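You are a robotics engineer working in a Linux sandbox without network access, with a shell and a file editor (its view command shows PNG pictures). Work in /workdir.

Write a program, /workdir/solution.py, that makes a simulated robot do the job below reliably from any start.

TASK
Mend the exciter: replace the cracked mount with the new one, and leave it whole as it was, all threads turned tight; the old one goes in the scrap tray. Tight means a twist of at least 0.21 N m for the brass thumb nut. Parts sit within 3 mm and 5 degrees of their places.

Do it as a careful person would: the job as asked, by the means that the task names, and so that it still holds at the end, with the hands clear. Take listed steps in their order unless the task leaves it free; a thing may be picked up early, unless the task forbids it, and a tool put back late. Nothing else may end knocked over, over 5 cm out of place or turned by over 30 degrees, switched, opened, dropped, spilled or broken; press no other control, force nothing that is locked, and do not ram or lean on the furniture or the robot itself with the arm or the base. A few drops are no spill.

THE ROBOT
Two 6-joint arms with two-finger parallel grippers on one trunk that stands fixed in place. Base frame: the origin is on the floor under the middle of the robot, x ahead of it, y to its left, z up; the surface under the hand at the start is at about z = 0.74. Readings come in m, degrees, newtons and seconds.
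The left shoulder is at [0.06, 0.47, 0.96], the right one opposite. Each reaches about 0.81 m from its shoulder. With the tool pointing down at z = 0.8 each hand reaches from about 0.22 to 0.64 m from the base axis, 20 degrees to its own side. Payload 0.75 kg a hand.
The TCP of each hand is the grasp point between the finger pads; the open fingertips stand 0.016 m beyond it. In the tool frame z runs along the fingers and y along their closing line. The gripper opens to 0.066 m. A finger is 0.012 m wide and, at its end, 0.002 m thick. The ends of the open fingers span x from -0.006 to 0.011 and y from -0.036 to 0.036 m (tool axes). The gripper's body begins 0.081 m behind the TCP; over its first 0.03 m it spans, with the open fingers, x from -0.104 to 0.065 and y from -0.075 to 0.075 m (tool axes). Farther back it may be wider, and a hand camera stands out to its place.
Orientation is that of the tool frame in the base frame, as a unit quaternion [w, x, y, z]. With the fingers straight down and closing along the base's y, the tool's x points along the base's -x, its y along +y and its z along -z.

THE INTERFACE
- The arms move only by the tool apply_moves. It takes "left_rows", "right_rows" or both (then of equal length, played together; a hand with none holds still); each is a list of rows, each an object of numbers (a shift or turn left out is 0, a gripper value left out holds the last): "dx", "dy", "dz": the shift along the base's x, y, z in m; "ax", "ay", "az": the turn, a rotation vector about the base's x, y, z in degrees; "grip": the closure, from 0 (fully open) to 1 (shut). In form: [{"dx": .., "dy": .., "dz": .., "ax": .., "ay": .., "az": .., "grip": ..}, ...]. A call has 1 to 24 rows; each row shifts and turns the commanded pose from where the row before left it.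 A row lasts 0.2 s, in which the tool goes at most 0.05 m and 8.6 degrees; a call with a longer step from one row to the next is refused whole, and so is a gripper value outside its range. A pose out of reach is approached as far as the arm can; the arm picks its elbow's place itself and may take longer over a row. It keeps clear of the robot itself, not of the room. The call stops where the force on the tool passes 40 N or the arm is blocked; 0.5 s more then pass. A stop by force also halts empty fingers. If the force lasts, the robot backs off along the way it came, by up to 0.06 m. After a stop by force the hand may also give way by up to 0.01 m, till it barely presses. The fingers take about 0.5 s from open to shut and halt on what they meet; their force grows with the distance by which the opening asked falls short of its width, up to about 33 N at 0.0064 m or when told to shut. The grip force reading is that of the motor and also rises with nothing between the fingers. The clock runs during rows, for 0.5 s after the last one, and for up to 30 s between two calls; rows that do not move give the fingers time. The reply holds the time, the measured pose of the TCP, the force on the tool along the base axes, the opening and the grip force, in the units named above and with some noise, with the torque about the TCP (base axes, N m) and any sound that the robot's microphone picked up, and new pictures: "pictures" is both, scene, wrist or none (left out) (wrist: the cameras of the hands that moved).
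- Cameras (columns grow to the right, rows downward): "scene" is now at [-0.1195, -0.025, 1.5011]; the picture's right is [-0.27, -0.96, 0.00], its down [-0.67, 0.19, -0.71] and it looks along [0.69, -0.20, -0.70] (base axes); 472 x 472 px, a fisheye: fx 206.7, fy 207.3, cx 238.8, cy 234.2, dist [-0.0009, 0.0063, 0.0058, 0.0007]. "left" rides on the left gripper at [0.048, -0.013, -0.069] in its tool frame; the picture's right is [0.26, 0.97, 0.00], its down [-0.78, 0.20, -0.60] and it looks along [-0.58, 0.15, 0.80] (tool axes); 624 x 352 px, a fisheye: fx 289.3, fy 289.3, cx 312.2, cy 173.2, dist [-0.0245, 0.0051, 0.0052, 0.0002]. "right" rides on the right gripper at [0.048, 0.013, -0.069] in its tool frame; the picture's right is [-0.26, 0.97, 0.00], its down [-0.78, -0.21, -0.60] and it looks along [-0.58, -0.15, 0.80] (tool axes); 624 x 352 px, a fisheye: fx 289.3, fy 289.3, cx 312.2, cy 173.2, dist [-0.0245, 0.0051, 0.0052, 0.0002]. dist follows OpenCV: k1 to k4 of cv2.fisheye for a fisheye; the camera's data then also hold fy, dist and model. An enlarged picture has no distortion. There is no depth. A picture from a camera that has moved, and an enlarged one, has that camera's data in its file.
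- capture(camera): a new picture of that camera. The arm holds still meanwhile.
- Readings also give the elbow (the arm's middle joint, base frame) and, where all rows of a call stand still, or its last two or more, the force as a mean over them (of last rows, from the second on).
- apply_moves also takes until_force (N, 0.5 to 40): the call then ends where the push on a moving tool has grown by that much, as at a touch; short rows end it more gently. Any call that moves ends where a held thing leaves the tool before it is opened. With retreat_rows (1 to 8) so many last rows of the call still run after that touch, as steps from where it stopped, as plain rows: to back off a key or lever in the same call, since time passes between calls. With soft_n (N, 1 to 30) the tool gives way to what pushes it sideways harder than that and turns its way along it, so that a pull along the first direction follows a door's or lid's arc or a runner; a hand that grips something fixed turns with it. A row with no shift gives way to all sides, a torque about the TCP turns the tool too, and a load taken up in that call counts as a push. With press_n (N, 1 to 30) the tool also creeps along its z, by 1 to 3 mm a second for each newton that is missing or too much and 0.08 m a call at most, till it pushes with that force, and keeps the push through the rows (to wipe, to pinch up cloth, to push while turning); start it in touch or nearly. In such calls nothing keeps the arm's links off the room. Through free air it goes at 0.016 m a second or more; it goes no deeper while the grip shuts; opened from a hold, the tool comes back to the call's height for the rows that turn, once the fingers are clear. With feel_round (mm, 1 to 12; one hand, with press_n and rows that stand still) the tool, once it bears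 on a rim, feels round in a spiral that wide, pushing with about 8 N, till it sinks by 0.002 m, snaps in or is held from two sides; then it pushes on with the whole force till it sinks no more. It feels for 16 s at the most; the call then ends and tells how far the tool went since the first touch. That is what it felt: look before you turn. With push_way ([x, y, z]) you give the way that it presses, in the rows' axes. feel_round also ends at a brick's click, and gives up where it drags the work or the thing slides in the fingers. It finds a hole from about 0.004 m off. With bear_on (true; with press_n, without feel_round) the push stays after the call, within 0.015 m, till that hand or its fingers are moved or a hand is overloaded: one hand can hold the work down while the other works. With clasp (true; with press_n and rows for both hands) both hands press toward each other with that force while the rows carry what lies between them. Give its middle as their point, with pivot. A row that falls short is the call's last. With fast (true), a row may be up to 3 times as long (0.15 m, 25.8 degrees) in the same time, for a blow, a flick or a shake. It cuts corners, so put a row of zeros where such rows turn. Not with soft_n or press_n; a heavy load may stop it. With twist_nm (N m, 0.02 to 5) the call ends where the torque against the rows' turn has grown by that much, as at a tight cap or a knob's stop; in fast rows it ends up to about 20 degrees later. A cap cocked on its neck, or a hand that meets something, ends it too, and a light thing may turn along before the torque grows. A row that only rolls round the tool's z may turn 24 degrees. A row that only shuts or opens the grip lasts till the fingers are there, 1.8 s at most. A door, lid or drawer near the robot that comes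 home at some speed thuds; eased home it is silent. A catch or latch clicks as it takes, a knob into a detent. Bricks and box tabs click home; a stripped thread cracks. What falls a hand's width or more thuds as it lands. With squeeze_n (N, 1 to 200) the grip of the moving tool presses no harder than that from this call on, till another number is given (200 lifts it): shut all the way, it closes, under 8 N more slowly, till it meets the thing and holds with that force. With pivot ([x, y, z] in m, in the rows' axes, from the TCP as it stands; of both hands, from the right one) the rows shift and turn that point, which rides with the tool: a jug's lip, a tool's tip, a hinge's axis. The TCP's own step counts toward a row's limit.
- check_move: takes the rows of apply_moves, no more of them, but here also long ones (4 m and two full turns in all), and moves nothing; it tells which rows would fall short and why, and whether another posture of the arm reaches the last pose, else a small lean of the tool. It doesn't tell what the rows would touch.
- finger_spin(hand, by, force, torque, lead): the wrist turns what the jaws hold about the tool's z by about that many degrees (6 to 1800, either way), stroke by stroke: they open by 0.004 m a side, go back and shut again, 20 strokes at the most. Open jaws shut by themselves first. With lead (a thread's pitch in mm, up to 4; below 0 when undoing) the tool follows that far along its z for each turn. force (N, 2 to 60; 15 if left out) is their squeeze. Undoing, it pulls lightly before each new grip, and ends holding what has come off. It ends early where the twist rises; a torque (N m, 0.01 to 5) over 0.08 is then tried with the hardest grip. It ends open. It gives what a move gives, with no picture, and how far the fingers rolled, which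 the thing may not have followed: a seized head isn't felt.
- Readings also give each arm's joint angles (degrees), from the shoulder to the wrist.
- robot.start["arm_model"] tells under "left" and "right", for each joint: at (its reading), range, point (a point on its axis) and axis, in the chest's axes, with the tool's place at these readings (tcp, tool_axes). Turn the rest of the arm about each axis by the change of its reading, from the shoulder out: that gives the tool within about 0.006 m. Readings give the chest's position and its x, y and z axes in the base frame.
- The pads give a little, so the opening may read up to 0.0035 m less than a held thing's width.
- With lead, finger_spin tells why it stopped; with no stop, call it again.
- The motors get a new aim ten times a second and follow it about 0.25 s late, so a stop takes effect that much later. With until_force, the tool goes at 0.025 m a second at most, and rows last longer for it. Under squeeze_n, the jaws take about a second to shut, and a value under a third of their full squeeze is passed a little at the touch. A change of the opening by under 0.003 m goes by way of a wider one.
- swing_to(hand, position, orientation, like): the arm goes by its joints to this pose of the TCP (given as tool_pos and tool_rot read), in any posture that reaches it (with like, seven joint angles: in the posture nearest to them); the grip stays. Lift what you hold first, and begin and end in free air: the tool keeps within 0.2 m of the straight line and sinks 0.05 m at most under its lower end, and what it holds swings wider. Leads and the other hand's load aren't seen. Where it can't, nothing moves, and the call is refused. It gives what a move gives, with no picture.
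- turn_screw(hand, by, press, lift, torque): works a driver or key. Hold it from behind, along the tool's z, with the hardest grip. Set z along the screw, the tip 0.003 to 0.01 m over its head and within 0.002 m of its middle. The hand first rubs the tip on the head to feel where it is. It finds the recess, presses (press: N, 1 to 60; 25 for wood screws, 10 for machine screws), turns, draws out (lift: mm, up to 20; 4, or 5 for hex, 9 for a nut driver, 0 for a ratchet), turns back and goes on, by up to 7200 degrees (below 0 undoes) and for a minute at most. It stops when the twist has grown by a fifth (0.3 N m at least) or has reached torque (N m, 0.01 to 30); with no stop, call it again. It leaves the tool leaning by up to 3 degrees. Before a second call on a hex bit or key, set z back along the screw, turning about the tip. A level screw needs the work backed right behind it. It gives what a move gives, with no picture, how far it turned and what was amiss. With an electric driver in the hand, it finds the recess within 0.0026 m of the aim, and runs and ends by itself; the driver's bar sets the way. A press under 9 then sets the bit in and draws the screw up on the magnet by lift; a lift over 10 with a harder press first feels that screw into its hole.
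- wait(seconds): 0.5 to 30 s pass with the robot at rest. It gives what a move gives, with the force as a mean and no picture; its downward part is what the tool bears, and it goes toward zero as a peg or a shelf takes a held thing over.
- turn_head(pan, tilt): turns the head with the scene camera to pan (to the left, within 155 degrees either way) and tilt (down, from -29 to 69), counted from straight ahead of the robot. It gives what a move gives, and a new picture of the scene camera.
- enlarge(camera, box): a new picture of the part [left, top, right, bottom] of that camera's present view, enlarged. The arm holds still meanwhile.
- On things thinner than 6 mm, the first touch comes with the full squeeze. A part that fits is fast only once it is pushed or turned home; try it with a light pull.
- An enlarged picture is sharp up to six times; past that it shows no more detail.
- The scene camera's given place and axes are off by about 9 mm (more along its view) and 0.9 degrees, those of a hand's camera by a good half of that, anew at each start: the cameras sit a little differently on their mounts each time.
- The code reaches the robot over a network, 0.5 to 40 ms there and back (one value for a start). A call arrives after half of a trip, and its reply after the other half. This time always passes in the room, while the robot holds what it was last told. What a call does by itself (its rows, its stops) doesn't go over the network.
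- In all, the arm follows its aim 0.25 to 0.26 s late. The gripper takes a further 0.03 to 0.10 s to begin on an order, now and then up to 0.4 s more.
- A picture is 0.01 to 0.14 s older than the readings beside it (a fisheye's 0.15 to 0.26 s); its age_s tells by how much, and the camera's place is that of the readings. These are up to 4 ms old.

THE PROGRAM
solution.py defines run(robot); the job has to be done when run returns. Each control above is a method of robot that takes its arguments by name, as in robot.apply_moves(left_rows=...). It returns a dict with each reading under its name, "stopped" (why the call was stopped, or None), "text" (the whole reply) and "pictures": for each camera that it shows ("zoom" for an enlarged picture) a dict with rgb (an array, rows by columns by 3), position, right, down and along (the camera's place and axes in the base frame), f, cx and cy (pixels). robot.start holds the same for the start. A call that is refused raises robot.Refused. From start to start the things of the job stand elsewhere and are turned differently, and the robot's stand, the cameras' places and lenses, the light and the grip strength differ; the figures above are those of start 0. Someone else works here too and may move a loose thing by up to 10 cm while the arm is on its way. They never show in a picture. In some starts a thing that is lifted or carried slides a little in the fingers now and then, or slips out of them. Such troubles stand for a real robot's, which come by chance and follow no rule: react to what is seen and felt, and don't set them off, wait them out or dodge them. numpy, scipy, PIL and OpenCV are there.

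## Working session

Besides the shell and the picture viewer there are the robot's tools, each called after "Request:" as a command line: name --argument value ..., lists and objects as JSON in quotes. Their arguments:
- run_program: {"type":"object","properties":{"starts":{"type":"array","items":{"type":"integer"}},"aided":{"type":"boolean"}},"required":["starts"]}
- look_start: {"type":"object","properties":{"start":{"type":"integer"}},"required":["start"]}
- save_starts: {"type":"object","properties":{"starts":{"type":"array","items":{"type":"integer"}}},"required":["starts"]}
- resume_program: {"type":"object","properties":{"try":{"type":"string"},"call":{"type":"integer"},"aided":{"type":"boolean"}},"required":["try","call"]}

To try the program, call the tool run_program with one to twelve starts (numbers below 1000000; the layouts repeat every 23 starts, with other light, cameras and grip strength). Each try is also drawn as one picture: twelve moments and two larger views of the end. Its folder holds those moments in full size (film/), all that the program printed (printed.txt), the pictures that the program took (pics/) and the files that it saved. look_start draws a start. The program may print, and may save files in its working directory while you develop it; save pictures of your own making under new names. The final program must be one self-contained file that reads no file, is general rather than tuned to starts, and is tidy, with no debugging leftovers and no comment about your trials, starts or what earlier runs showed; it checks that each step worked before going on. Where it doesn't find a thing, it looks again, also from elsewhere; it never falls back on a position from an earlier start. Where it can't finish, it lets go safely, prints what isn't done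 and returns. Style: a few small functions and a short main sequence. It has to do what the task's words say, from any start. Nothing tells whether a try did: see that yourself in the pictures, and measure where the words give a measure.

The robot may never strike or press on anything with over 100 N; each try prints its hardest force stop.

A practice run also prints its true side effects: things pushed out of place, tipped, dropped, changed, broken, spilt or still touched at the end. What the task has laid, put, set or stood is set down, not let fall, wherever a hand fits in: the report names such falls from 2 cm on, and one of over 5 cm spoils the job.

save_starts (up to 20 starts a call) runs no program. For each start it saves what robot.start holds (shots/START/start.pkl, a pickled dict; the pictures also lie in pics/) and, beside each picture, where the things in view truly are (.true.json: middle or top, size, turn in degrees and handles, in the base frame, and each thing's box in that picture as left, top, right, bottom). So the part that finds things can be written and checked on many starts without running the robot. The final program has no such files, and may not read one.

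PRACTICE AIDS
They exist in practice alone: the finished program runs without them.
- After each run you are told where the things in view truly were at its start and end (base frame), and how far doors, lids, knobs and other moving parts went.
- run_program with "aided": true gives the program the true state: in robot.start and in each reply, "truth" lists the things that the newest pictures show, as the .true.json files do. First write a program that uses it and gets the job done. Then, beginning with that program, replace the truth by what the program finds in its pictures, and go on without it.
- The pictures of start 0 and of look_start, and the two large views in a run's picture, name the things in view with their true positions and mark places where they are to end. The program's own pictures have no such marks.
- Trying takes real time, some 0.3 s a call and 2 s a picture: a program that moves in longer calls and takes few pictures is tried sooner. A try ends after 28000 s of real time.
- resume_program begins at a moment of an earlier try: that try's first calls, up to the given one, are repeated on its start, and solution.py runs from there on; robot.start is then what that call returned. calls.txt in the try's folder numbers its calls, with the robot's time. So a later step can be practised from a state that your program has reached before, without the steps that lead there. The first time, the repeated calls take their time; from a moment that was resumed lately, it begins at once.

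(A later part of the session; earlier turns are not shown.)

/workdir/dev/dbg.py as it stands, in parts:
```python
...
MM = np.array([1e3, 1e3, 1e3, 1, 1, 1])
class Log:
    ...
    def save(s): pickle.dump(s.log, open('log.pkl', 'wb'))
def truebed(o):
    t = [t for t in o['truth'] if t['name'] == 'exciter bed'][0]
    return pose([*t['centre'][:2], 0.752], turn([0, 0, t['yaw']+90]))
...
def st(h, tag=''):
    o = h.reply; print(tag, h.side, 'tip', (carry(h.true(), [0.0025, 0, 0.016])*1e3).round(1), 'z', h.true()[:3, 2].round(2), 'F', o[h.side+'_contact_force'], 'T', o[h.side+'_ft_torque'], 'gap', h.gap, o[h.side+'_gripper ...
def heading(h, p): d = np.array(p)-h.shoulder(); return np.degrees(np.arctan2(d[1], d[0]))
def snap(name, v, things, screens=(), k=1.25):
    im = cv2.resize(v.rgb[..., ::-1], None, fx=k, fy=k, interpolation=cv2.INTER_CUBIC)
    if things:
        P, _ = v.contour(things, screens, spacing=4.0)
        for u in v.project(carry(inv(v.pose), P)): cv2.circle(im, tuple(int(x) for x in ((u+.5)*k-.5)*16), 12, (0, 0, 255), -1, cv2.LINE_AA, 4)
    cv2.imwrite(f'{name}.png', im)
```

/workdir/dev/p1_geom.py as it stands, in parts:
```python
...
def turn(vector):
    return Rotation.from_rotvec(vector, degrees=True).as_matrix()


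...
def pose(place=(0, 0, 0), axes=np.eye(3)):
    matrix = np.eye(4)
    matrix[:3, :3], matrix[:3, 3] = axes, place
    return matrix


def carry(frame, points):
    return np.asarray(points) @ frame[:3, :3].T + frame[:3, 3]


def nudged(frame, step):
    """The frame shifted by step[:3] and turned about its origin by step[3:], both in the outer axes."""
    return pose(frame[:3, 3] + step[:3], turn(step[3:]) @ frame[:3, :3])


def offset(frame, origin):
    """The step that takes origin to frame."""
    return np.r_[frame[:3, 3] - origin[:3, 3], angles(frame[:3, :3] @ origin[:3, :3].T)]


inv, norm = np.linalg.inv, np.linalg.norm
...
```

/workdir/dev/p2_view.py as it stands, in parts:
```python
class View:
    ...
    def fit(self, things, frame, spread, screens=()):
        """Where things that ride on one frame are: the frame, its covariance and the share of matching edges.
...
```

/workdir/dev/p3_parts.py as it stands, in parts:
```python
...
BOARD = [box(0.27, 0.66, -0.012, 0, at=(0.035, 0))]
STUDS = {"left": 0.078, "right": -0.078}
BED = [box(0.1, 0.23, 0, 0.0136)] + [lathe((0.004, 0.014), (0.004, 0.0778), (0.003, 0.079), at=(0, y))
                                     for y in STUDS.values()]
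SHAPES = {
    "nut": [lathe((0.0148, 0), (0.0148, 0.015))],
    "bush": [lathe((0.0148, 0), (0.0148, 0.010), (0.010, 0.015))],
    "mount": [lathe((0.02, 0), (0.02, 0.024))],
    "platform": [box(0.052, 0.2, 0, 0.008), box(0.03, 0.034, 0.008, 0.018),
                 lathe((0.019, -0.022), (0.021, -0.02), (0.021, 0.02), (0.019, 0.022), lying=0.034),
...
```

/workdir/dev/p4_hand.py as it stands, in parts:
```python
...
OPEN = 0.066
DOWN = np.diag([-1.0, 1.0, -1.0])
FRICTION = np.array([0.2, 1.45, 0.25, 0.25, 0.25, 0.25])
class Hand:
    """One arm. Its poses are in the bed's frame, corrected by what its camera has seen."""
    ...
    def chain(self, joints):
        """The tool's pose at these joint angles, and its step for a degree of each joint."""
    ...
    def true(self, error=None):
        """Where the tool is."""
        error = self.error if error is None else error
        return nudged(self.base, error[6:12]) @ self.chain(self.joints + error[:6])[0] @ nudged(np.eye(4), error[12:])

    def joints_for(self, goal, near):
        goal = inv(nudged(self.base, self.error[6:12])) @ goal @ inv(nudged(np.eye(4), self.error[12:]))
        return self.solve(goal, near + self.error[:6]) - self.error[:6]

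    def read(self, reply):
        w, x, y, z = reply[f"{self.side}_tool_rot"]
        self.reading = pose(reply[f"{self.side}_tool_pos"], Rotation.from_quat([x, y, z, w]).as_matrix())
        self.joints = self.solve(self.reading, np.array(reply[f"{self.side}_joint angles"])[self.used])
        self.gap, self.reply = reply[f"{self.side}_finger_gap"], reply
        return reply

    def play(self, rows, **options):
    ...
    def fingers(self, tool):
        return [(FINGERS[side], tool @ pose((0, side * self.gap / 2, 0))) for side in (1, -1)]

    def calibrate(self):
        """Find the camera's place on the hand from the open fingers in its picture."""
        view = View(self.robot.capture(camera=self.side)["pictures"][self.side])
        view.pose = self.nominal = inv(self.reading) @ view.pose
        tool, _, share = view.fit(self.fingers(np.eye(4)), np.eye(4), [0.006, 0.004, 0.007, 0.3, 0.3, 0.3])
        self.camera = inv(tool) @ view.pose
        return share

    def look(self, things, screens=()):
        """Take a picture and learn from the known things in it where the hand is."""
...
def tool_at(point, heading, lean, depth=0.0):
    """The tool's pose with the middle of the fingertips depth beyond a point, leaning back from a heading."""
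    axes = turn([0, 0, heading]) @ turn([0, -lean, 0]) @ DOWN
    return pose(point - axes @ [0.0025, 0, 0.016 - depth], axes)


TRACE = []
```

```bash
cd /workdir/dev; cat p1_geom.py p2_view.py p3_parts.py
```

```text
import cv2
import numpy as np
from scipy.spatial import ConvexHull
from scipy.spatial.transform import Rotation

# ---------------------------------------------------------------- poses (4 x 4, metres and degrees)


def turn(vector):
    return Rotation.from_rotvec(vector, degrees=True).as_matrix()


def angles(matrix):
    return Rotation.from_matrix(matrix[:3, :3]).as_rotvec(degrees=True)


def pose(place=(0, 0, 0), axes=np.eye(3)):
    matrix = np.eye(4)
    matrix[:3, :3], matrix[:3, 3] = axes, place
    return matrix


def carry(frame, points):
    return np.asarray(points) @ frame[:3, :3].T + frame[:3, 3]


def nudged(frame, step):
    """The frame shifted by step[:3] and turned about its origin by step[3:], both in the outer axes."""
    return pose(frame[:3, 3] + step[:3], turn(step[3:]) @ frame[:3, :3])


def offset(frame, origin):
    """The step that takes origin to frame."""
    return np.r_[frame[:3, 3] - origin[:3, 3], angles(frame[:3, :3] @ origin[:3, :3].T)]


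inv, norm = np.linalg.inv, np.linalg.norm


class Solid:
    """A convex piece of a thing, given by its corners."""

    def __init__(self, corners, drawn=True):
        hull = ConvexHull(corners)
        self.drawn = drawn
        self.planes, face = np.unique(hull.equations.round(6) + 0.0, axis=0, return_inverse=True)
        edges = [(*np.delete(simplex, k), face[i], face[j]) for i, simplex in enumerate(hull.simplices)
                 for k, j in enumerate(hull.neighbors[i]) if face[i] < face[j]]
        edges = np.array(edges)
        self.ends, self.sides = hull.points[edges[:, :2]], edges[:, 2:]
        self.sharp = np.einsum("ij,ij->i", *self.planes[self.sides.T, :3]) < 0.8

    def outline(self, eye):
        """The edges that face the eye: the silhouette and the creases."""
        facing = (self.planes @ np.r_[eye, 1] > 0)[self.sides].sum(1)
        return self.ends[(facing == 1) | (facing == 2) & self.sharp]

    def hides(self, eye, points, skin=0.0003):
        start = self.planes @ np.r_[eye, 1] + skin
        slope = (points - eye) @ self.planes[:, :3].T
        cross = -start / np.where(np.abs(slope) < 1e-12, 1e-12, slope)
        enter = np.where(slope < 0, cross, 0).max(1)
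        return enter < np.where(slope >= 0, cross, 1).min(1).clip(max=1)


def box(x, y, low, high, at=(0, 0)):
    return Solid([(at[0] + a * x / 2, at[1] + b * y / 2, z) for a in (-1, 1) for b in (-1, 1) for z in (low, high)])


def lathe(*rings, at=(0, 0), lying=None):
    """A round solid through rings of (radius, height); lying puts its axis along y at that height."""
    spoke = np.linspace(0, 2 * np.pi, 32, endpoint=False)
    points = np.array([(at[0] + r * np.cos(a), at[1] + r * np.sin(a), h) for r, h in rings for a in spoke])
    return Solid(points if lying is None else points[:, [0, 2, 1]] + [0, 0, lying])


class View:
    """One picture, with its lens and its edges."""

    def __init__(self, picture):
        self.rgb = picture["rgb"]
        self.focal = np.array([picture["f"], picture.get("fy", picture["f"])])
        self.centre, self.dist = np.array([picture["cx"], picture["cy"]]), picture.get("dist")
        axes = np.array([picture["right"], picture["down"], picture["along"]]).T
        self.pose = pose(picture["position"], Rotation.from_matrix(axes).as_matrix())
        self.lab = cv2.cvtColor(self.rgb.astype(np.float32) / 255, cv2.COLOR_RGB2Lab)
        smooth = cv2.GaussianBlur(self.lab, (0, 0), 0.8)
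        gx, gy = cv2.Sobel(smooth, -1, 1, 0, scale=0.125), cv2.Sobel(smooth, -1, 0, 1, scale=0.125)
        self.slopes = np.dstack([gx, gy])
        field = np.dstack([(gx * gx - gy * gy).sum(2), 2 * (gx * gy).sum(2)])
        self.field = field / (norm(field, axis=2, keepdims=True) + 3.0 ** 2)

    def project(self, points):
        """Pixels of points given in the camera's frame."""
        flat, depth = points[..., :2], points[..., 2:]
        if self.dist is None:
            return flat / np.maximum(depth, 1e-4) * self.focal + self.centre
        radius = norm(flat, axis=-1, keepdims=True) + 1e-12
        theta = np.arctan2(radius, depth)
        return flat / radius * theta * np.polyval([*self.dist[::-1], 1], theta ** 2) * self.focal + self.centre

    def sample(self, image, pixels):
        pixels = np.float32(pixels)
        return cv2.remap(image, pixels[..., 0], pixels[..., 1], cv2.INTER_LINEAR)

    def contour(self, things, screens=(), spacing=3.0):
        """Points and directions along the visible edges of things, a list of (solids, frame)."""
        eye, points, ways = self.pose[:3, 3], [], []
        for solids, frame in things:
            ends = carry(frame, np.vstack([s.outline(carry(inv(frame), eye)) for s in solids if s.drawn]))
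            span = ends[:, 1] - ends[:, 0]
            sight = ends.mean(1) - eye
            seen = norm(np.cross(span, sight), axis=1) / (sight ** 2).sum(1) * self.focal[0]
            mark = np.arange(0.5, seen.sum() / spacing) * spacing
            edge = np.searchsorted(np.cumsum(seen), mark)
            points.append(ends[edge, 1] - span[edge] * ((np.cumsum(seen)[edge] - mark) / seen[edge])[:, None])
            ways.append(span[edge] / norm(span[edge], axis=1, keepdims=True))
        points, ways = np.vstack(points), np.vstack(ways)
        local = carry(inv(self.pose), points)
        pixels = self.project(local)
        keep = (pixels > 3).all(1) & (pixels < np.array(self.rgb.shape[1::-1]) - 4).all(1)
        keep &= local[:, 2] > 0.5 * norm(local, axis=1)
        points, ways = points[keep], ways[keep]
        for solids, frame in [*things, *screens]:
            back = inv(frame)
            for solid in solids:
                keep = ~solid.hides(carry(back, eye), carry(back, points))
                points, ways = points[keep], ways[keep]
        return points, ways

    def flow(self, points, ways, pivot):
        """Pixels of edge points, the edges' normals, and how the pixels move with a step about the pivot."""
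        back = inv(self.pose)
        pixels = self.project(carry(back, points))
        shift = np.stack([self.project(carry(back, points + 1e-5 * e)) - pixels for e in np.eye(3)], -1) / 1e-5
        along = np.einsum("nij,nj->ni", shift, ways)
        normals = along[:, ::-1] * [1, -1] / norm(along, axis=1, keepdims=True)
        return pixels, normals, np.concatenate([shift, np.radians(np.cross((points - pivot)[:, None], shift))], 2)

    def search(self, pixels, normals, motion, spread):
        """The step, within about spread, that lays most of the contour on edges."""
        rng = np.random.default_rng(0)
        double = np.c_[normals[:, 0] ** 2 - normals[:, 1] ** 2, 2 * normals.prod(1)]
        motion = motion @ spread
        steps = rng.normal(size=(3000, 6))
        steps[0] = 0
        across = np.einsum("ni,nij->nj", normals, motion)
        reach = np.sqrt((across ** 2).sum(1).mean())
        blur = max(reach / 3, 1.5)
        while True:
            field = cv2.GaussianBlur(self.field, (0, 0), blur)
            shape = np.linalg.cholesky(inv(across.T @ across / len(across) / blur ** 2 + 4 * np.eye(6)))
            for _ in range(4):
                found = self.sample(field, pixels + (steps @ motion.reshape(-1, 6).T).reshape(len(steps), -1, 2))
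                score = found.reshape(len(steps), -1) @ double.ravel() / len(pixels) * (1 - 0.01 * (steps ** 2).sum(1))
                best = steps[np.argsort(-score)[:60]]
                steps = np.vstack([best, np.repeat(best, 10, 0) + rng.normal(size=(600, 6)) @ shape.T * 0.5])
            if blur <= 1.5:
                return spread @ best[0]
            blur = max(blur / 1.7, 1.5)

    def nearest_edges(self, pixels, normals, reach):
        """How far along each normal the nearest clear edge lies, and how clear it is (0 to 1)."""
        marks = np.arange(-reach - 1, reach + 1.1, 0.5)
        line = pixels[:, None] + marks[:, None] * normals[:, None]
        slope = sum(self.sample(self.slopes[..., 3 * k:3 * k + 3], line) * normals[:, None, None, k] for k in (0, 1))
        size = norm(slope, axis=2)
        left, middle, right = size[:, :-2], size[:, 1:-1], size[:, 2:]
        merit = np.sqrt(middle) * ((middle > left) & (middle >= right)) * np.exp(-(marks[1:-1] / reach) ** 2)
        rows, peak = np.arange(len(pixels)), merit.argmax(1)
        left, middle, right = left[rows, peak], middle[rows, peak], right[rows, peak]
        finer = 0.25 * (right - left) / np.maximum(2 * middle - left - right, 1e-6)
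        return marks[peak + 1] + finer.clip(-0.3, 0.3), (merit.max(1) > 0) * middle ** 2 / (middle ** 2 + 1.5 ** 2)

    def fit(self, things, frame, spread, screens=()):
        """Where things that ride on one frame are: the frame, its covariance and the share of matching edges.

        The frame is sought within spread: six standard deviations, or a matrix of them.
        """
        spread = np.diag(spread) if np.ndim(spread) == 1 else spread
        guess, information, share = frame, inv(spread @ spread.T), 0.0
        prior = information
        for reach in (None, None, 4, 3, 2, 2):
            points, ways = self.contour([(solids, frame @ place) for solids, place in things], screens)
            if len(points) < 12:
                return guess, inv(prior), 0.0
            pixels, normals, motion = self.flow(points, ways, frame[:3, 3])
            if reach is None:
                some = slice(None, None, len(points) // 300 + 1)
                width = spread if frame is guess else spread / 4
                frame = nudged(frame, self.search(pixels[some], normals[some], motion[some], width))
                continue
            miss, clear = self.nearest_edges(pixels, normals, reach)
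            across, step = np.einsum("ni,nij->nj", normals, motion), np.zeros(6)
            for _ in range(6):
                match = clear / (1 + ((miss - across @ step) / (0.3 * reach)) ** 2) ** 2
                information = across.T * (0.5 * match) @ across + prior
                step = np.linalg.solve(information, across.T @ (0.5 * match * miss) - prior @ offset(frame, guess))
            frame, share = nudged(frame, step), np.mean(clear * (np.abs(miss - across @ step) < 1))
        return frame, inv(information), share


# ---------------------------------------------------------------- shapes, each standing on its own origin

def finger(side):
    """The wedge at the end of a finger and the rest of it, with the inner face of the tip at y = 0."""
    wedge = [(-2.6, 0, 16), (7.6, 0, 16), (-2.6, 2.2, 16), (7.2, 2.2, 16),
             (-18.4, 4.4, -28.7), (16, 4.4, -28.7), (-18.4, 20.7, -28.7), (16.4, 20.7, -28.7)]
    root = [(x, y, z) for z, xs, ys in ((-26, (-19, 17), (3, 21)), (-45, (-26, 30), (4, 28)), (-80, (-28, 30), (4, 28)))
            for x in xs for y in ys]
    scale = np.array([1, side, 1]) / 1000
    return [Solid(wedge * scale), Solid(root * scale, drawn=False)]


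FINGERS = {side: finger(side) for side in (1, -1)}
BOARD = [box(0.27, 0.66, -0.012, 0, at=(0.035, 0))]
STUDS = {"left": 0.078, "right": -0.078}
BED = [box(0.1, 0.23, 0, 0.0136)] + [lathe((0.004, 0.014), (0.004, 0.0778), (0.003, 0.079), at=(0, y))
                                     for y in STUDS.values()]
SHAPES = {
    "nut": [lathe((0.0148, 0), (0.0148, 0.015))],
    "bush": [lathe((0.0148, 0), (0.0148, 0.010), (0.010, 0.015))],
    "mount": [lathe((0.02, 0), (0.02, 0.024))],
    "platform": [box(0.052, 0.2, 0, 0.008), box(0.03, 0.034, 0.008, 0.018),
                 lathe((0.019, -0.022), (0.021, -0.02), (0.021, 0.02), (0.019, 0.022), lying=0.034),
                 lathe((0.012, -0.032), (0.012, 0.032), lying=0.028)],
    "tray": [box(0.1, 0.12, 0, 0.03)],
}
```

```bash
cd /workdir/dev; cat p4_hand.py dbg.py e6.py build.sh
```

```text
# ---------------------------------------------------------------- the arms

OPEN = 0.066
DOWN = np.diag([-1.0, 1.0, -1.0])
FRICTION = np.array([0.2, 1.45, 0.25, 0.25, 0.25, 0.25])


class Hand:
    """One arm. Its poses are in the bed's frame, corrected by what its camera has seen."""

    def __init__(self, robot, side, base):
        self.robot, self.side, self.base = robot, side, base
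        model, chest = robot.start["arm_model"][side], np.array(robot.start["chest position"])
        self.used = np.any(model["axis"], axis=1)
        self.home, self.pivots = np.array(model["at"])[self.used], np.array(model["point"])[self.used] + chest
        self.axes = np.array(model["axis"])[self.used]
        self.axes /= norm(self.axes, axis=1, keepdims=True)
        self.tool = pose(model["tcp"] + chest, Rotation.from_matrix(np.transpose(model["tool_axes"])).as_matrix())
        self.error = np.zeros(18)
        self.doubt = np.diag(np.square([1, 0.7, 0.7, 2.5, 2.5, 3.5, 0.015, 0.015, 0.012, 0.1, 0.1, 1.5,
                                        0.0015, 0.001, 0.0015, 0.3, 0.3, 0.3]))
        self.bias, self.way = np.array([0, -0.5, -0.6, 0, 0, 0]), np.zeros(6)
        self.camera = None
        self.read(robot.start)
        self.order = self.reading

    def chain(self, joints):
        """The tool's pose at these joint angles, and its step for a degree of each joint."""
        link, axes, pivots = np.eye(4), [], []
        for axis, pivot, matrix in zip(self.axes, self.pivots, turn(self.axes * (joints - self.home)[:, None])):
            axes.append(link[:3, :3] @ axis)
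            pivots.append(carry(link, pivot))
            link = link @ pose(pivot - matrix @ pivot, matrix)
        tool = link @ self.tool
        return tool, np.vstack([np.radians(np.cross(axes, tool[:3, 3] - np.array(pivots))).T, np.transpose(axes)])

    def solve(self, goal, joints):
        for _ in range(40):
            tool, jacobian = self.chain(joints)
            step = np.linalg.solve(jacobian, offset(goal, tool))
            joints = joints + step / max(1, np.abs(step).max() / 10)
            if np.abs(step).max() < 1e-3:
                return joints
        raise Trouble(f"a pose is out of the {self.side} arm's reach")

    def true(self, error=None):
        """Where the tool is."""
        error = self.error if error is None else error
        return nudged(self.base, error[6:12]) @ self.chain(self.joints + error[:6])[0] @ nudged(np.eye(4), error[12:])

    def joints_for(self, goal, near):
        goal = inv(nudged(self.base, self.error[6:12])) @ goal @ inv(nudged(np.eye(4), self.error[12:]))
        return self.solve(goal, near + self.error[:6]) - self.error[:6]

    def read(self, reply):
        w, x, y, z = reply[f"{self.side}_tool_rot"]
        self.reading = pose(reply[f"{self.side}_tool_pos"], Rotation.from_quat([x, y, z, w]).as_matrix())
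        self.joints = self.solve(self.reading, np.array(reply[f"{self.side}_joint angles"])[self.used])
        self.gap, self.reply = reply[f"{self.side}_finger_gap"], reply
        return reply

    def play(self, rows, **options):
        for first in range(0, len(rows), 24):
            reply = self.read(self.robot.apply_moves(**{f"{self.side}_rows": rows[first:first + 24]}, **options))
            if reply["stopped"]:
                print("STOPPED", reply["stopped"])
                self.order, self.way = self.chain(self.joints + self.bias)[0], np.zeros(6)
                return False
        return True

    def follow(self, path, settle=1):
        """Lead the joints through a path of angles, each ahead by its friction."""
        rows, last = [], self.joints
        for joints in [self.joints, *path]:
            ahead = (path[0] if joints is self.joints else joints) - last
            self.way = np.where(np.abs(ahead) > 0.02, np.sign(ahead), self.way)
            if joints is self.joints and len(path) == 1:
                continue
            order = self.chain(joints + self.bias + self.way * FRICTION)[0]
            step = offset(order, self.order)
            count = int(max(norm(step[:3]) / 0.045, norm(step[3:]) / 8.2)) + 1
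            rows += [dict(zip(("dx", "dy", "dz", "ax", "ay", "az"), (step / count).tolist()))] * count
            self.order, last = order, joints
        return self.play(rows + [{}] * settle)

    def move(self, goal, within=None, pace=0.025, tries=8):
        """Go straight to a pose; with within, correct the arm till the tool rests that near to it."""
        start, path = self.true(), [self.joints]
        step = offset(goal, start)
        count = int(max(norm(step[:3]) / pace, norm(step[3:]) / 7)) + 1
        for k in range(count):
            path.append(self.joints_for(nudged(start, step * (k + 1) / count), path[-1]))
        self.follow(path[1:])
        for k in range(tries if within else 0):
            miss = offset(goal, self.true())
            TRACE.append(np.r_[k, miss * [1e3, 1e3, 1e3, 1, 1, 1], path[-1] - self.joints, self.bias, self.way])
            if norm(miss[:3]) < within and norm(miss[3:]) < 0.6 + 200 * within:
                return True
            self.bias += 0.7 * (path[-1] - self.joints).clip(-1, 1)
            self.follow(path[-1:])
        return False

    def grip(self, gap, **options):
        self.play([{"grip": float(np.clip(1 - gap / OPEN, 0, 1))}, {}], **options)
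        return self.gap

    def fingers(self, tool):
        return [(FINGERS[side], tool @ pose((0, side * self.gap / 2, 0))) for side in (1, -1)]

    def calibrate(self):
        """Find the camera's place on the hand from the open fingers in its picture."""
        view = View(self.robot.capture(camera=self.side)["pictures"][self.side])
        view.pose = self.nominal = inv(self.reading) @ view.pose
        tool, _, share = view.fit(self.fingers(np.eye(4)), np.eye(4), [0.006, 0.004, 0.007, 0.3, 0.3, 0.3])
        self.camera = inv(tool) @ view.pose
        return share

    def look(self, things, screens=()):
        """Take a picture and learn from the known things in it where the hand is."""
        self.read(self.robot.apply_moves(**{f"{self.side}_rows": [{}]}, pictures="wrist"))
        view, tool = View(self.reply["pictures"][self.side]), self.true()
        view.pose = tool @ self.camera
        sizes = np.sqrt(np.diag(self.doubt)) / 100
        effect = np.transpose([offset(self.true(self.error + e), tool) for e in np.diag(sizes)]) / sizes
        self.doubt[12:, 12:] += np.diag(np.square([0.0003] * 3 + [0.05] * 3))
        prior = effect @ self.doubt @ effect.T
        room = np.linalg.cholesky(prior + np.diag(np.square([0.0015] * 3 + [0.4] * 3)))
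        anchor = pose(tool[:3, 3])
        found, blur, share = view.fit([(solids, inv(anchor) @ frame) for solids, frame in things], anchor, room,
                                      [*self.fingers(tool), *screens])
        seen = offset(anchor @ inv(found) @ tool, tool)
        if share > 0.45:
            gain = self.doubt @ effect.T @ inv(prior + blur)
            self.error, self.doubt = self.error + gain @ seen, self.doubt - gain @ effect @ self.doubt
        view.pose, view.share = self.true() @ self.camera, share
        print("  look", self.side, (seen * [1e3, 1e3, 1e3, 1, 1, 1]).round(1), round(share, 2))
        return view

    def shoulder(self):
        return carry(nudged(self.base, self.error[6:12]), self.pivots[1])


class Trouble(Exception):
    """A step has not worked."""


def tool_at(point, heading, lean, depth=0.0):
    """The tool's pose with the middle of the fingertips depth beyond a point, leaning back from a heading."""
    axes = turn([0, 0, heading]) @ turn([0, -lean, 0]) @ DOWN
    return pose(point - axes @ [0.0025, 0, 0.016 - depth], axes)


TRACE = []
import pickle, os, time
np.set_printoptions(precision=4, suppress=True, linewidth=170)
MM = np.array([1e3, 1e3, 1e3, 1, 1, 1])
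class Log:
    def __init__(s, robot): s.r = robot; s.log = []; s.start = robot.start; s.Refused = robot.Refused
    def __getattr__(s, name):
        def f(**kw):
            out = getattr(s.r, name)(**kw)
            rec = {k: v for k, v in out.items() if k != 'pictures'}
            rec['pictures'] = {c: {a: b for a, b in p.items() if a != 'rgb'} for c, p in (out.get('pictures') or {}).items()}
            s.log.append((name, kw, rec))
            return out
        return f
    def save(s): pickle.dump(s.log, open('log.pkl', 'wb'))
def truebed(o):
    t = [t for t in o['truth'] if t['name'] == 'exciter bed'][0]
    return pose([*t['centre'][:2], 0.752], turn([0, 0, t['yaw']+90]))
def extra(o): return [l for l in o['text'].split('\n') if not l.startswith(('left', 'right', 'chest', 'head', 'clock'))]
def st(h, tag=''):
    o = h.reply; print(tag, h.side, 'tip', (carry(h.true(), [0.0025, 0, 0.016])*1e3).round(1), 'z', h.true()[:3, 2].round(2), 'F', o[h.side+'_contact_force'], 'T', o[h.side+'_ft_torque'], 'gap', h.gap, o[h.side+'_gripper_force'], 'q6', h.joints[5].round(1), 't', o['clock'], extra(o) or '')
def heading(h, p): d = np.array(p)-h.shoulder(); return np.degrees(np.arctan2(d[1], d[0]))
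def snap(name, v, things, screens=(), k=1.25):
    im = cv2.resize(v.rgb[..., ::-1], None, fx=k, fy=k, interpolation=cv2.INTER_CUBIC)
    if things:
        P, _ = v.contour(things, screens, spacing=4.0)
        for u in v.project(carry(inv(v.pose), P)): cv2.circle(im, tuple(int(x) for x in ((u+.5)*k-.5)*16), 12, (0, 0, 255), -1, cv2.LINE_AA, 4)
    cv2.imwrite(f'{name}.png', im)
KEYS = ("dx", "dy", "dz", "ax", "ay", "az")
def run(robot):
    r = Log(robot); base = inv(truebed(robot.start)); h = Hand(r, 'right', base); L = Hand(r, 'left', base)
    rng = np.random.default_rng(0)
    def rows(step, n): return [dict(zip(KEYS, (np.array(step)/n).tolist()))]*n
    def send(*parts):
        R = []
        for step, n in parts:
            for _ in range(n): h.order = nudged(h.order, np.array(step)/n)
            R += rows(step, n)
        h.play(R)
    def toq(q, n): send((offset(h.chain(q)[0], h.order), n))
    try:
        L.move(tool_at([-0.15, 0.35, 0.22], -20, 0))
        def trial(tag, f, n=8):
            E = []
            for k in range(7):
                c = np.array([0, -0.04, 0.14])+rng.uniform(-1, 1, 3)*[0.01, 0.03, 0.01]; g = tool_at(c, heading(h, c), 18)
                h.bias = np.array([0.2, -0.45, -1.1, -0.8, 0.3, 0.4])
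                h.move(nudged(g, np.r_[rng.uniform(-1, 1, 2)*0.01, 0.03, 0, 0, 0])); h.move(g, pace=0.006); e = []
                for i in range(n):
                    m = offset(g, h.true()); e.append(m*MM); f(m, g)
                E.append(e)
            E = np.array(E)
            print(tag, 'lat', np.sqrt((E[..., :2]**2).sum(2).mean(0)).round(1), 'z', np.sqrt((E[..., 2]**2).mean(0)).round(1), 'rot', np.sqrt((E[:, -1, 3:]**2).sum(1).mean()).round(2))
        T = np.array([1, 1, 1, 0, 0, 0])
        trial('A1 transl', lambda m, g: send((0.7*m*T, 1)))
        trial('A6 transl', lambda m, g: send((0.7*m*T, 6)))
        trial('B6 full  ', lambda m, g: send((0.7*m, 6)))
        up = np.array([0, 0, 0.03, 0, 0, 0])
        trial('C cycle  ', lambda m, g: send((0.7*m+up, 1), (up*0, 1), (-up*0.6, 2), (-up*0.4, 10)))
        def dith(m, g):
            parts = [(0.7*m, 1)]; last = np.zeros(6)
            for k in range(12):
                a = np.array([.003*np.cos(k*2.2), .003*np.sin(k*2.2), 0, 0, 0, 0])*(1-(k+1)/12); parts.append((a-last, 1)); last = a
            send(*parts)
        trial('D dither ', dith)
    finally:
        r.save()
#!/bin/bash
cd /workdir/dev; cat p[0-9]_*.py "$@" > ../solution.py; python3 -m py_compile ../solution.py
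```

View /workdir/start0/pics/000_scene.png

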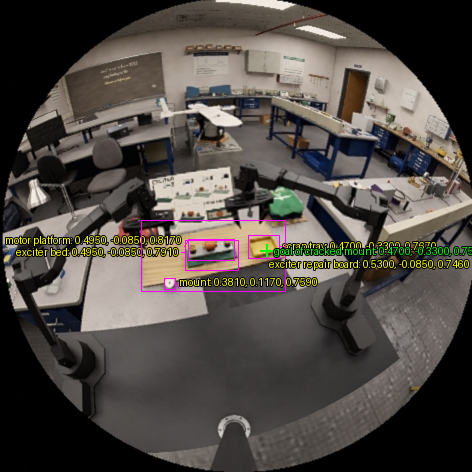

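```bash
cd /workdir/dev; cat e4.py vt.py mont.py; cat ../shots/0/pics/000_scene.true.json 2>/dev/null | head -c 3500; ls ../shots/0 ../shots/0/pics
```

```text
def run(robot):
    r = Log(robot); base = inv(truebed(robot.start)); h = Hand(r, 'right', base); L = Hand(r, 'left', base)
    try:
        print('cal', h.calibrate())
        W = {'board': (BOARD+BED, pose()), 'plat': (SHAPES['platform'], pose((0, 0, .038)))}
        for s, y in STUDS.items():
            for n, z in (('mount', .014), ('bush', .046), ('nut', .061)): W[n+s] = (SHAPES[n], pose((0, y, z)))
        L.move(tool_at([-0.15, 0.35, 0.22], -20, 0))
        c = np.array([0, -0.078, 0.064]); hd = heading(h, c)
        for dz, le in ((0.09, 20), (0.05, 0), (0.025, 0)):
            h.move(tool_at(c+[0, 0, dz], hd, le), 0.001); h.look(W.values()); st(h)
        rng = np.random.default_rng(0)
        for i in range(12): h.move(tool_at(c+[0, 0, 0.025]+rng.uniform(-3, 3, 3)*1e-3, hd, 0), 0.0005)
        h.move(tool_at(c+[0, 0, 0.025], hd, 0), 0.001)
        h.move(tool_at(c, hd, 0), 0.001, pace=0.008); v = h.look(W.values()); st(h); snap('a0', v, W.values())
        nut = W.pop('nutright')
        for i in range(3):
            o = h.read(r.finger_spin(hand='right', by=-360)); st(h, 'spin')
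            v = h.look(W.values(), [nut]); st(h)
            F, C, sh = v.fit([(nut[0], pose())], nut[1], [.0005, .0005, .003, .3, .3, .1], h.fingers(h.true())); nut = (nut[0], F)
            print('nut', offset(F, pose())*MM, sh); snap(f'a{i+1}', v, [nut])
    finally:
        r.save(); np.save('trace.npy', TRACE)
# offline helpers
import json, glob, pickle, time, os
for f in ('p1_geom.py','p2_view.py','p3_parts.py'): exec(open('/workdir/dev/'+f).read())
np.set_printoptions(precision=4, suppress=True, linewidth=170)
def load(f):
    p=json.load(open(f[:-4]+'.json')); p['rgb']=cv2.imread(f)[...,::-1].copy(); return p
def draw(v, things, screens=(), k=2, col=(0,0,255), im=None):
    if im is None: im=cv2.resize(v.rgb[...,::-1],None,fx=k,fy=k,interpolation=cv2.INTER_CUBIC)
    P,_=v.contour(things,screens,spacing=2.0)
    for u in v.project(carry(inv(v.pose),P)): cv2.circle(im,tuple(int(x) for x in ((u+.5)*k-.5)*16),12,col,-1,cv2.LINE_AA,4)
    return im
def grid(ims,cols,f='/workdir/dev/m.png',w=None):
    if w: ims=[cv2.resize(i,(w,int(i.shape[0]*w/i.shape[1])),interpolation=cv2.INTER_AREA) for i in ims]
    H=max(i.shape[0] for i in ims);W=max(i.shape[1] for i in ims)
    out=np.zeros((H*-(-len(ims)//cols),W*cols,3),np.uint8)
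    for n,i in enumerate(ims): out[n//cols*H:n//cols*H+i.shape[0],n%cols*W:n%cols*W+i.shape[1]]=i
    cv2.imwrite(f,out)
def q2R(q): return Rotation.from_quat([q[1],q[2],q[3],q[0]]).as_matrix()
def toolpose(o,h): return pose(o[h+'_tool_pos'], q2R(o[h+'_tool_rot']))
def piclog(run):
    """[(file, camera, last readings)] for pictures of a run"""
    log=pickle.load(open(run+'/log.pkl','rb')); files=sorted(f for f in glob.glob(run+'/pics/*.png') if not os.path.basename(f).startswith('000')); out=[]; last=None; i=0
    for name,kw,o in log:
        if 'left_tool_pos' in o: last=o
        for c in sorted(o['pictures']):
            out.append((files[i],kw.get('camera',c),last)); i+=1
    assert i==len(files)
    return out
from scipy.spatial import cKDTree
def refine(build, g, sg, items, iters=3, reach=2, verbose=True, refit=True):
    """items: dicts with view, frame, guess, spread, screens, arg. build(g,arg)->things. shared geometry g with prior sd sg"""
    g=np.array(g,float); g0=g.copy(); sg=np.array(sg,float)
    for it in range(iters):
        H=np.diag(1/sg**2); b=(g0-g)/sg**2; rs=[]; back={}
        built={}
        def B(j,arg):
            if (j,arg) not in built: built[j,arg]=build(g+(np.eye(len(g))[j]*1e-4 if j>=0 else 0),arg)
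            return built[j,arg]
        for I in items:
            v=I['view']; W=lambda j:[(s,I['frame']@p) for s,p in B(j,I.get('arg'))]
            P,T=v.contour(W(-1),I.get('screens',()))
            if len(P)<5: continue
            px,n,mo=v.flow(P,T,I['frame'][:3,3]); miss,clear=v.nearest_edges(px,n,reach)
            A=np.einsum('ni,nij->nj',n,mo); G=np.zeros((len(px),len(g)))
            for j in range(len(g)):
                P2,T2=v.contour(W(j),(),spacing=0.7); px2,n2,_=v.flow(P2,T2,I['frame'][:3,3]); d,k=cKDTree(P2).query(P)
                ok=(d<0.003)&(np.abs((T2[k]*T).sum(1))>0.97); dd=P2[k]-P; dd-=(dd*T2[k]).sum(1)[:,None]*T2[k]
                G[:,j]=ok*(A[:,:3]*dd).sum(1)/1e-4*(norm(dd,axis=1)<3e-4)
            w=0.5*clear/(1+(miss/(0.4*reach))**2)**2
            key=I.get('group',id(I))
            if key not in back:
                Pi=np.diag(1/np.array(I['spread'])**2); back[key]=[Pi,-Pi@offset(I['frame'],I['guess']),0]
            K=back[key]; K[0]=K[0]+A.T*w@A; K[1]=K[1]+A.T@(w*miss); K[2]=K[2]+G.T*w@A
            H+=G.T*w@G; b+=G.T@(w*miss); rs.append(np.mean(clear*(np.abs(miss)<0.7)))
        for Hp,bp,C in back.values(): H-=C@np.linalg.solve(Hp,C.T); b-=C@np.linalg.solve(Hp,bp)
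        dg=np.linalg.solve(H,b); g+=dg
        for I in items:
            Hp,bp,C=back[I.get('group',id(I))]; I['frame']=nudged(I['frame'],np.linalg.solve(Hp,bp-C.T@dg))
        if verbose: print(it,'share %.3f'%np.mean(rs),(g*1e3).round(2))
    if verbose: print('sd',(np.sqrt(np.diag(inv(H)))*1e3).round(2))
    return g
def fingers(gap,T=np.eye(4)): return [(FINGERS[s],T@pose((0,s*gap/2,0))) for s in (1,-1)]
def calib(pic,T,gap=0.066):
    v=View(pic); M=inv(T)@v.pose; v.pose=M
    F,C,sh=v.fit(fingers(gap),np.eye(4),[.005,.004,.006,.3,.3,.3]); return inv(F)@M, M, sh
import sys,cv2,numpy as np
# usage: mont.py cols width files...
cols,w=int(sys.argv[1]),int(sys.argv[2]); ims=[]
for f in sys.argv[3:]:
    im=cv2.imread(f); im=cv2.resize(im,(w,int(im.shape[0]*w/im.shape[1])),interpolation=cv2.INTER_CUBIC if w>im.shape[1] else cv2.INTER_AREA)
    cv2.putText(im,f.split('/')[-1][:-4],(4,14),0,0.45,(0,255,255),1); ims.append(im)
rows=[]
for i in range(0,len(ims),cols):
    r=ims[i:i+cols]; h=max(x.shape[0] for x in r); R=np.zeros((h,w*cols,3),np.uint8)
    for j,x in enumerate(r): R[:x.shape[0],j*w:(j+1)*w]=x
    rows.append(R)
cv2.imwrite('/workdir/dev/m.png',np.vstack(rows))
{"time_s": 0.0, "things": [{"name": "exciter bed", "centre": [0.495, -0.085, 0.791], "size": [0.23, 0.1, 0.079], "yaw": -90.0, "tilt": 0, "foot_top_z": [0.752, 0.831], "box": [185, 240, 238, 270]}, {"name": "motor platform", "centre": [0.495, -0.085, 0.817], "size": [0.2, 0.052, 0.055], "yaw": -90.0, "tilt": 0, "foot_top_z": [0.79, 0.845], "box": [188, 239, 234, 260]}, {"name": "mount", "centre": [0.381, 0.117, 0.759], "size": [0.04, 0.04, 0.024], "yaw": -5.0, "tilt": 24, "foot_top_z": [0.739, 0.779], "box": [164, 278, 175, 289]}, {"name": "top bush", "centre": [0.495, -0.007, 0.805], "size": [0.03, 0.03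, 0.015], "yaw": -90.0, "tilt": 0, "foot_top_z": [0.798, 0.813]}, {"name": "mount", "centre": [0.495, -0.163, 0.778], "size": [0.04, 0.04, 0.024], "yaw": -90.0, "tilt": 0, "foot_top_z": [0.766, 0.79]}, {"name": "top bush", "centre": [0.495, -0.163, 0.805], "size": [0.03, 0.03, 0.015], "yaw": -90.0, "tilt": 0, "foot_top_z": [0.798, 0.813]}, {"name": "brass thumb nut", "centre": [0.495, -0.007, 0.82], "size": [0.03, 0.03, 0.015], "yaw": -90.0, "tilt": 0, "foot_top_z": [0.813, 0.828]}, {"name": "brass thumb nut", "centre": [0.495, -0.163, 0.82], "size": [0.03, 0.03, 0.015], "yaw": -90.0, "tilt": 0, "foot_top_z": [0.813, 0.828]}, {"name": "cracked mount", "centre": [0.495, -0.007, 0.778], "size": [0.04, 0.04, 0.024], "yaw": -90.0, "tilt": 0, "foot_top_z": [0.766, 0.79]}, {"name": "scrap tray", "top": [0.47, -0.33, 0.756], "size": [0.106, 0.086], "yaw": -90.0}, {"name": "scrap tray", "centre": [0.47, -0.33, 0.767], "size": [0.12, 0.1, 0.03], "yaw": -90.0, "tilt": 0, "foot_top_z": [0.752, 0.782], "box": [248, 235, 279, 258]}, {"name": "exciter repair board", "centre": [0.53, -0.085, 0.746], "size": [0.66, 0.27, 0.012], "yaw": -90.0, "tilt": 0, "foot_top_z": [0.74, 0.752], "box": [141, 220, 285, 291]}]}../shots/0:
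pics
start.pkl

../shots/0/pics:
000_left.json
000_left.png
000_left.true.json
000_right.json
000_right.png
000_right.true.json
000_scene.json
000_scene.png
000_scene.true.json
```

```bash
cd /workdir; cat runs/010_start0/printed.txt | tail -8; tail -3 runs/010_start0/calls.txt; cat runs/009_start0/printed.txt | tail -30 | cut -c1-260; ls runs/009_start0
```

```text
A1 transl lat [2.8 1.2 0.7 0.9 1.3 1.3 1.1 1.1] z [3.1 1.9 2.2 2.5 2.4 2.1 1.8 1.3] rot 0.58
A6 transl lat [1.9 1.  1.2 1.2 1.1 1.3 0.8 0.6] z [1.8 1.3 2.1 2.3 1.8 1.4 0.8 1.5] rot 0.68
B6 full   lat [2.2 1.8 1.7 1.1 1.4 1.3 0.8 0.9] z [5.1 3.4 2.5 2.7 2.9 3.  3.1 3.6] rot 0.36
C cycle   lat [2.7 1.9 1.2 1.  1.1 0.6 0.7 0.7] z [2.8 5.9 5.9 4.  3.6 1.8 1.9 2.1] rot 0.23
D dither  lat [4.3 1.9 1.1 1.  0.9 0.7 0.7 0.7] z [2.8 7.2 6.5 5.9 5.  3.5 2.8 2. ] rot 0.32
349 716.5 s apply_moves
350 719.6 s apply_moves
351 722.7 s apply_moves
1 row sd xyz [0.74 0.9  1.44] sd q [0.06 0.14 0.28 0.05 0.26 0.1 ] mean [ 492.7 -126.   909.2]
4 rows sd xyz [0.42 0.84 1.26] sd q [0.06 0.12 0.23 0.05 0.16 0.06] mean [ 493.8 -125.4  912. ]
10 rows sd xyz [0.79 0.4  1.63] sd q [0.05 0.09 0.27 0.06 0.18 0.08] mean [ 494.2 -125.6  910.5]
24 rows sd xyz [0.23 0.15 0.82] sd q [0.02 0.08 0.07 0.02 0.14 0.06] mean [ 494.6 -125.2  909.7]
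expo sd xyz [0.31 0.28 0.83] sd q [0.02 0.03 0.19 0.05 0.2  0.04] mean [ 494.3 -125.7  907.8]
10 rows+hold sd xyz [0.48 0.63 1.14] sd q [0.07 0.1  0.22 0.06 0.16 0.07] mean [ 494.1 -125.5  908. ]
until sd xyz [0.37 0.5  0.66] sd q [0.03 0.11 0.24 0.06 0.16 0.07] mean [ 494.2 -125.3  909.4]
  hold [-0.01  0.01  0.05  0.   -0.06 -0.01] [1.7, 2.4, 3.6]
  hold [ 0.02  0.01  0.1  -0.14 -0.07  0.08] [1.2, 1.2, 4.9]
  hold [ 0.01  0.01  0.15 -0.14 -0.13  0.07] [1.3, 2.3, 4.6]
  hold [ 0.02  0.01  0.2  -0.14 -0.17  0.08] [0.5, 0.8, 3.7]
  wait [ 0.02  0.07  0.25 -0.09 -0.18  0.06] [0.21, 0.25, 3.2]
  wait [-0.05  0.15  0.21 -0.02 -0.11 -0.04] [-0.42, -0.36, 2.59]
  wait [-0.07  0.21  0.29  0.03 -0.14 -0.09] [-1.3, -0.67, 2.02]
  hold [ 0.01  0.    0.06 -0.   -0.06  0.01] [0.9, 0.6, 4.8]
  hold [-0.02 -0.06  0.17  0.01 -0.11 -0.03] [1.4, 0.6, 3.7]
  hold [-0.05  0.01  0.09  0.06  0.01 -0.07] [-0.1, -0.4, 3.9]
  hold [-0.04  0.    0.13  0.06 -0.03 -0.06] [0.7, 0.2, 4.3]
  wait [ 0.02  0.05  0.31 -0.09 -0.21  0.06] [-0.33, -0.27, 3.37]
  wait [-0.    0.11  0.37 -0.04 -0.23  0.02] [-1.05, -1.03, 2.72]
  wait [-0.03  0.19  0.38  0.02 -0.21 -0.03] [-1.48, -1.4, 2.25]
calls.txt
film
film.png
log.pkl
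pics
printed.txt
rec.npy
solution.py
```

```bash
cd /workdir/dev; python3 - <<'E'
s=open('p4_hand.py').read()
a=s.index('    def play(self'); b=s.index('    def fingers(self')
new='''    def play(self, steps, rest=1, **options):
        """Shift and turn the arm's command by these steps. False if the call was stopped."""
        rows = [dict(zip(("dx", "dy", "dz", "ax", "ay", "az"), map(float, step))) for step in steps] + [{}] * rest
        for first in range(0, len(rows), 24):
            if self.read(self.robot.apply_moves(**{f"{self.side}_rows": rows[first:first + 24]}, **options))["stopped"]:
                print("STOPPED", self.reply["stopped"])
                return False
        return True

    def follow(self, path, **options):
        """Lead the joints through a path of angles, each ahead by its friction."""
        steps, last = [], self.joints
        order = self.chain(last + self.way * FRICTION)[0]
        for joints in path:
            self.way = np.where(np.abs(joints - last) > 0.02, np.sign(joints - last), self.way)
            ahead = self.chain(joints + self.way * FRICTION)[0]
            step = offset(ahead, order)
            count = int(max(norm(step[:3]) / 0.045, norm(step[3:]) / 8.2)) + 1
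            steps += [step / count] * count
            order, last = ahead, joints
        return self.play(steps, **options)

    def move(self, goal, within=None, pace=0.025, tries=6, **options):
        """Go straight to a pose; with within, correct the arm till the tool rests that near to it."""
        start, path = self.true(), [self.joints]
        step = offset(goal, start)
        count = int(max(norm(step[:3]) / pace, norm(step[3:]) / 7)) + 1
        for k in range(count):
            path.append(self.joints_for(nudged(start, step * (k + 1) / count), path[-1]))
        done = self.follow(path[1:], **options)
        return done and (within is None or self.settle(goal, within, tries))

    def settle(self, goal, within, tries=6):
        for k in range(tries):
            miss = offset(goal, self.true())
            TRACE.append(np.r_[k, miss * [1e3, 1e3, 1e3, 1, 1, 1]])
            if norm(miss[:3] * [1, 1, 0.5]) < within and norm(miss[3:]) < 1.5:
                return True
            self.play([miss * 0.35 * np.repeat([1, norm(miss[3:]) > 1], 3)] * 2)
        return False

    def roll(self, degrees, pace=23, **options):
        """Turn the hand about its own axis."""
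        count = int(abs(degrees) / pace) + 1
        self.way[5] = np.sign(degrees)
        return self.play([np.r_[0, 0, 0, self.reading[:3, 2] * degrees / count]] * count, **options)

    def grip(self, gap, **options):
        rows = [{"grip": float(np.clip(1 - gap / OPEN, 0, 1))}, {}]
        self.read(self.robot.apply_moves(**{f"{self.side}_rows": rows}, **options))
        return self.gap

'''
s=s[:a]+new+s[b:]
s=s.replace('''        self.bias, self.way = np.array([0, -0.5, -0.6, 0, 0, 0]), np.zeros(6)
        self.camera = None
        self.read(robot.start)
        self.order = self.reading
''','''        self.way, self.camera = np.zeros(6), None
        self.read(robot.start)
''')
open('p4_hand.py','w').write(s)
E
cat >> dbg.py <<'E'
def world():
    W = {'board': (BOARD+BED, pose()), 'plat': (SHAPES['platform'], pose((0, 0, .038)))}
    for s, y in STUDS.items():
        for n, z in (('mount', .014), ('bush', .046), ('nut', .061)): W[n+s] = (SHAPES[n], pose((0, y, z)))
    return W
def tr(o, name, base):
    return [(carry(base, t['centre'])*1e3).round(0).tolist()+[t['yaw'], t['tilt']] for t in o.get('truth', []) if t['name'] == name and 'centre' in t]
E
cat > e7.py <<'E'
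def run(robot):
    r = Log(robot); base = inv(truebed(robot.start)); h = Hand(r, 'right', base); L = Hand(r, 'left', base)
    try:
        print('cal', h.calibrate()); W = world()
        L.move(tool_at([-0.15, 0.35, 0.22], -20, 0))
        c = np.array([0, -0.078, 0.064]); hd = heading(h, c)
        def at(z, spin=0): return pose([0, -0.078, z+0.016], turn([0, 0, hd+spin]) @ DOWN)
        for dz, le in ((0.09, 20), (0.05, 0), (0.025, 0)):
            h.move(tool_at(c+[0, 0, dz], hd, le), 0.002); h.look(W.values()); st(h)
        h.grip(0.042)
        nut = W.pop('nutright')
        h.roll(165-h.joints[5]); st(h, 'rolled'); h.look(W.values(), [nut])
        def here(z): 
            T = h.true(); yaw = np.degrees(np.arctan2(T[1, 1], T[0, 1]))-90
            return pose([0, -0.078, z+0.016], turn([0, 0, yaw]) @ DOWN)
        h.settle(here(0.089), 0.001); st(h)
        z = 0.064
        for i in range(17):
            h.move(here(z), 0.0012, pace=0.008); st(h, 'at')
            h.grip(0); st(h, 'shut')
            h.roll(-330); st(h, 'roll')
            a = h.true()[2, 3]
            h.move(nudged(h.true(), np.array([0, 0, .008, 0, 0, 0]))); st(h, 'pull')
            if h.true()[2, 3]-a > 0.005: print('OFF'); break
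            h.move(nudged(h.true(), np.array([0, 0, -.001, 0, 0, 0]))); h.play([np.array([0, 0, -.007, 0, 0, 0])])
            h.grip(0.042); h.roll(165-h.joints[5])
            v = h.look(W.values(), [nut])
            F, C, sh = v.fit([(nut[0], pose())], nut[1], [.0005, .0005, .002, .3, .3, .1], h.fingers(h.true())); nut = (nut[0], F)
            print(i, 'nut', (offset(F, pose())*MM).round(1), round(sh, 2), tr(h.reply, 'brass thumb nut', base)); snap(f'a{i:02}', v, [nut]); z = F[2, 3]+0.004
        v = h.look(W.values(), [nut]); snap('b0', v, [])
    finally:
        r.save(); np.save('trace.npy', TRACE)
E
./build.sh dbg.py e7.py
```

```text
(no output)
```

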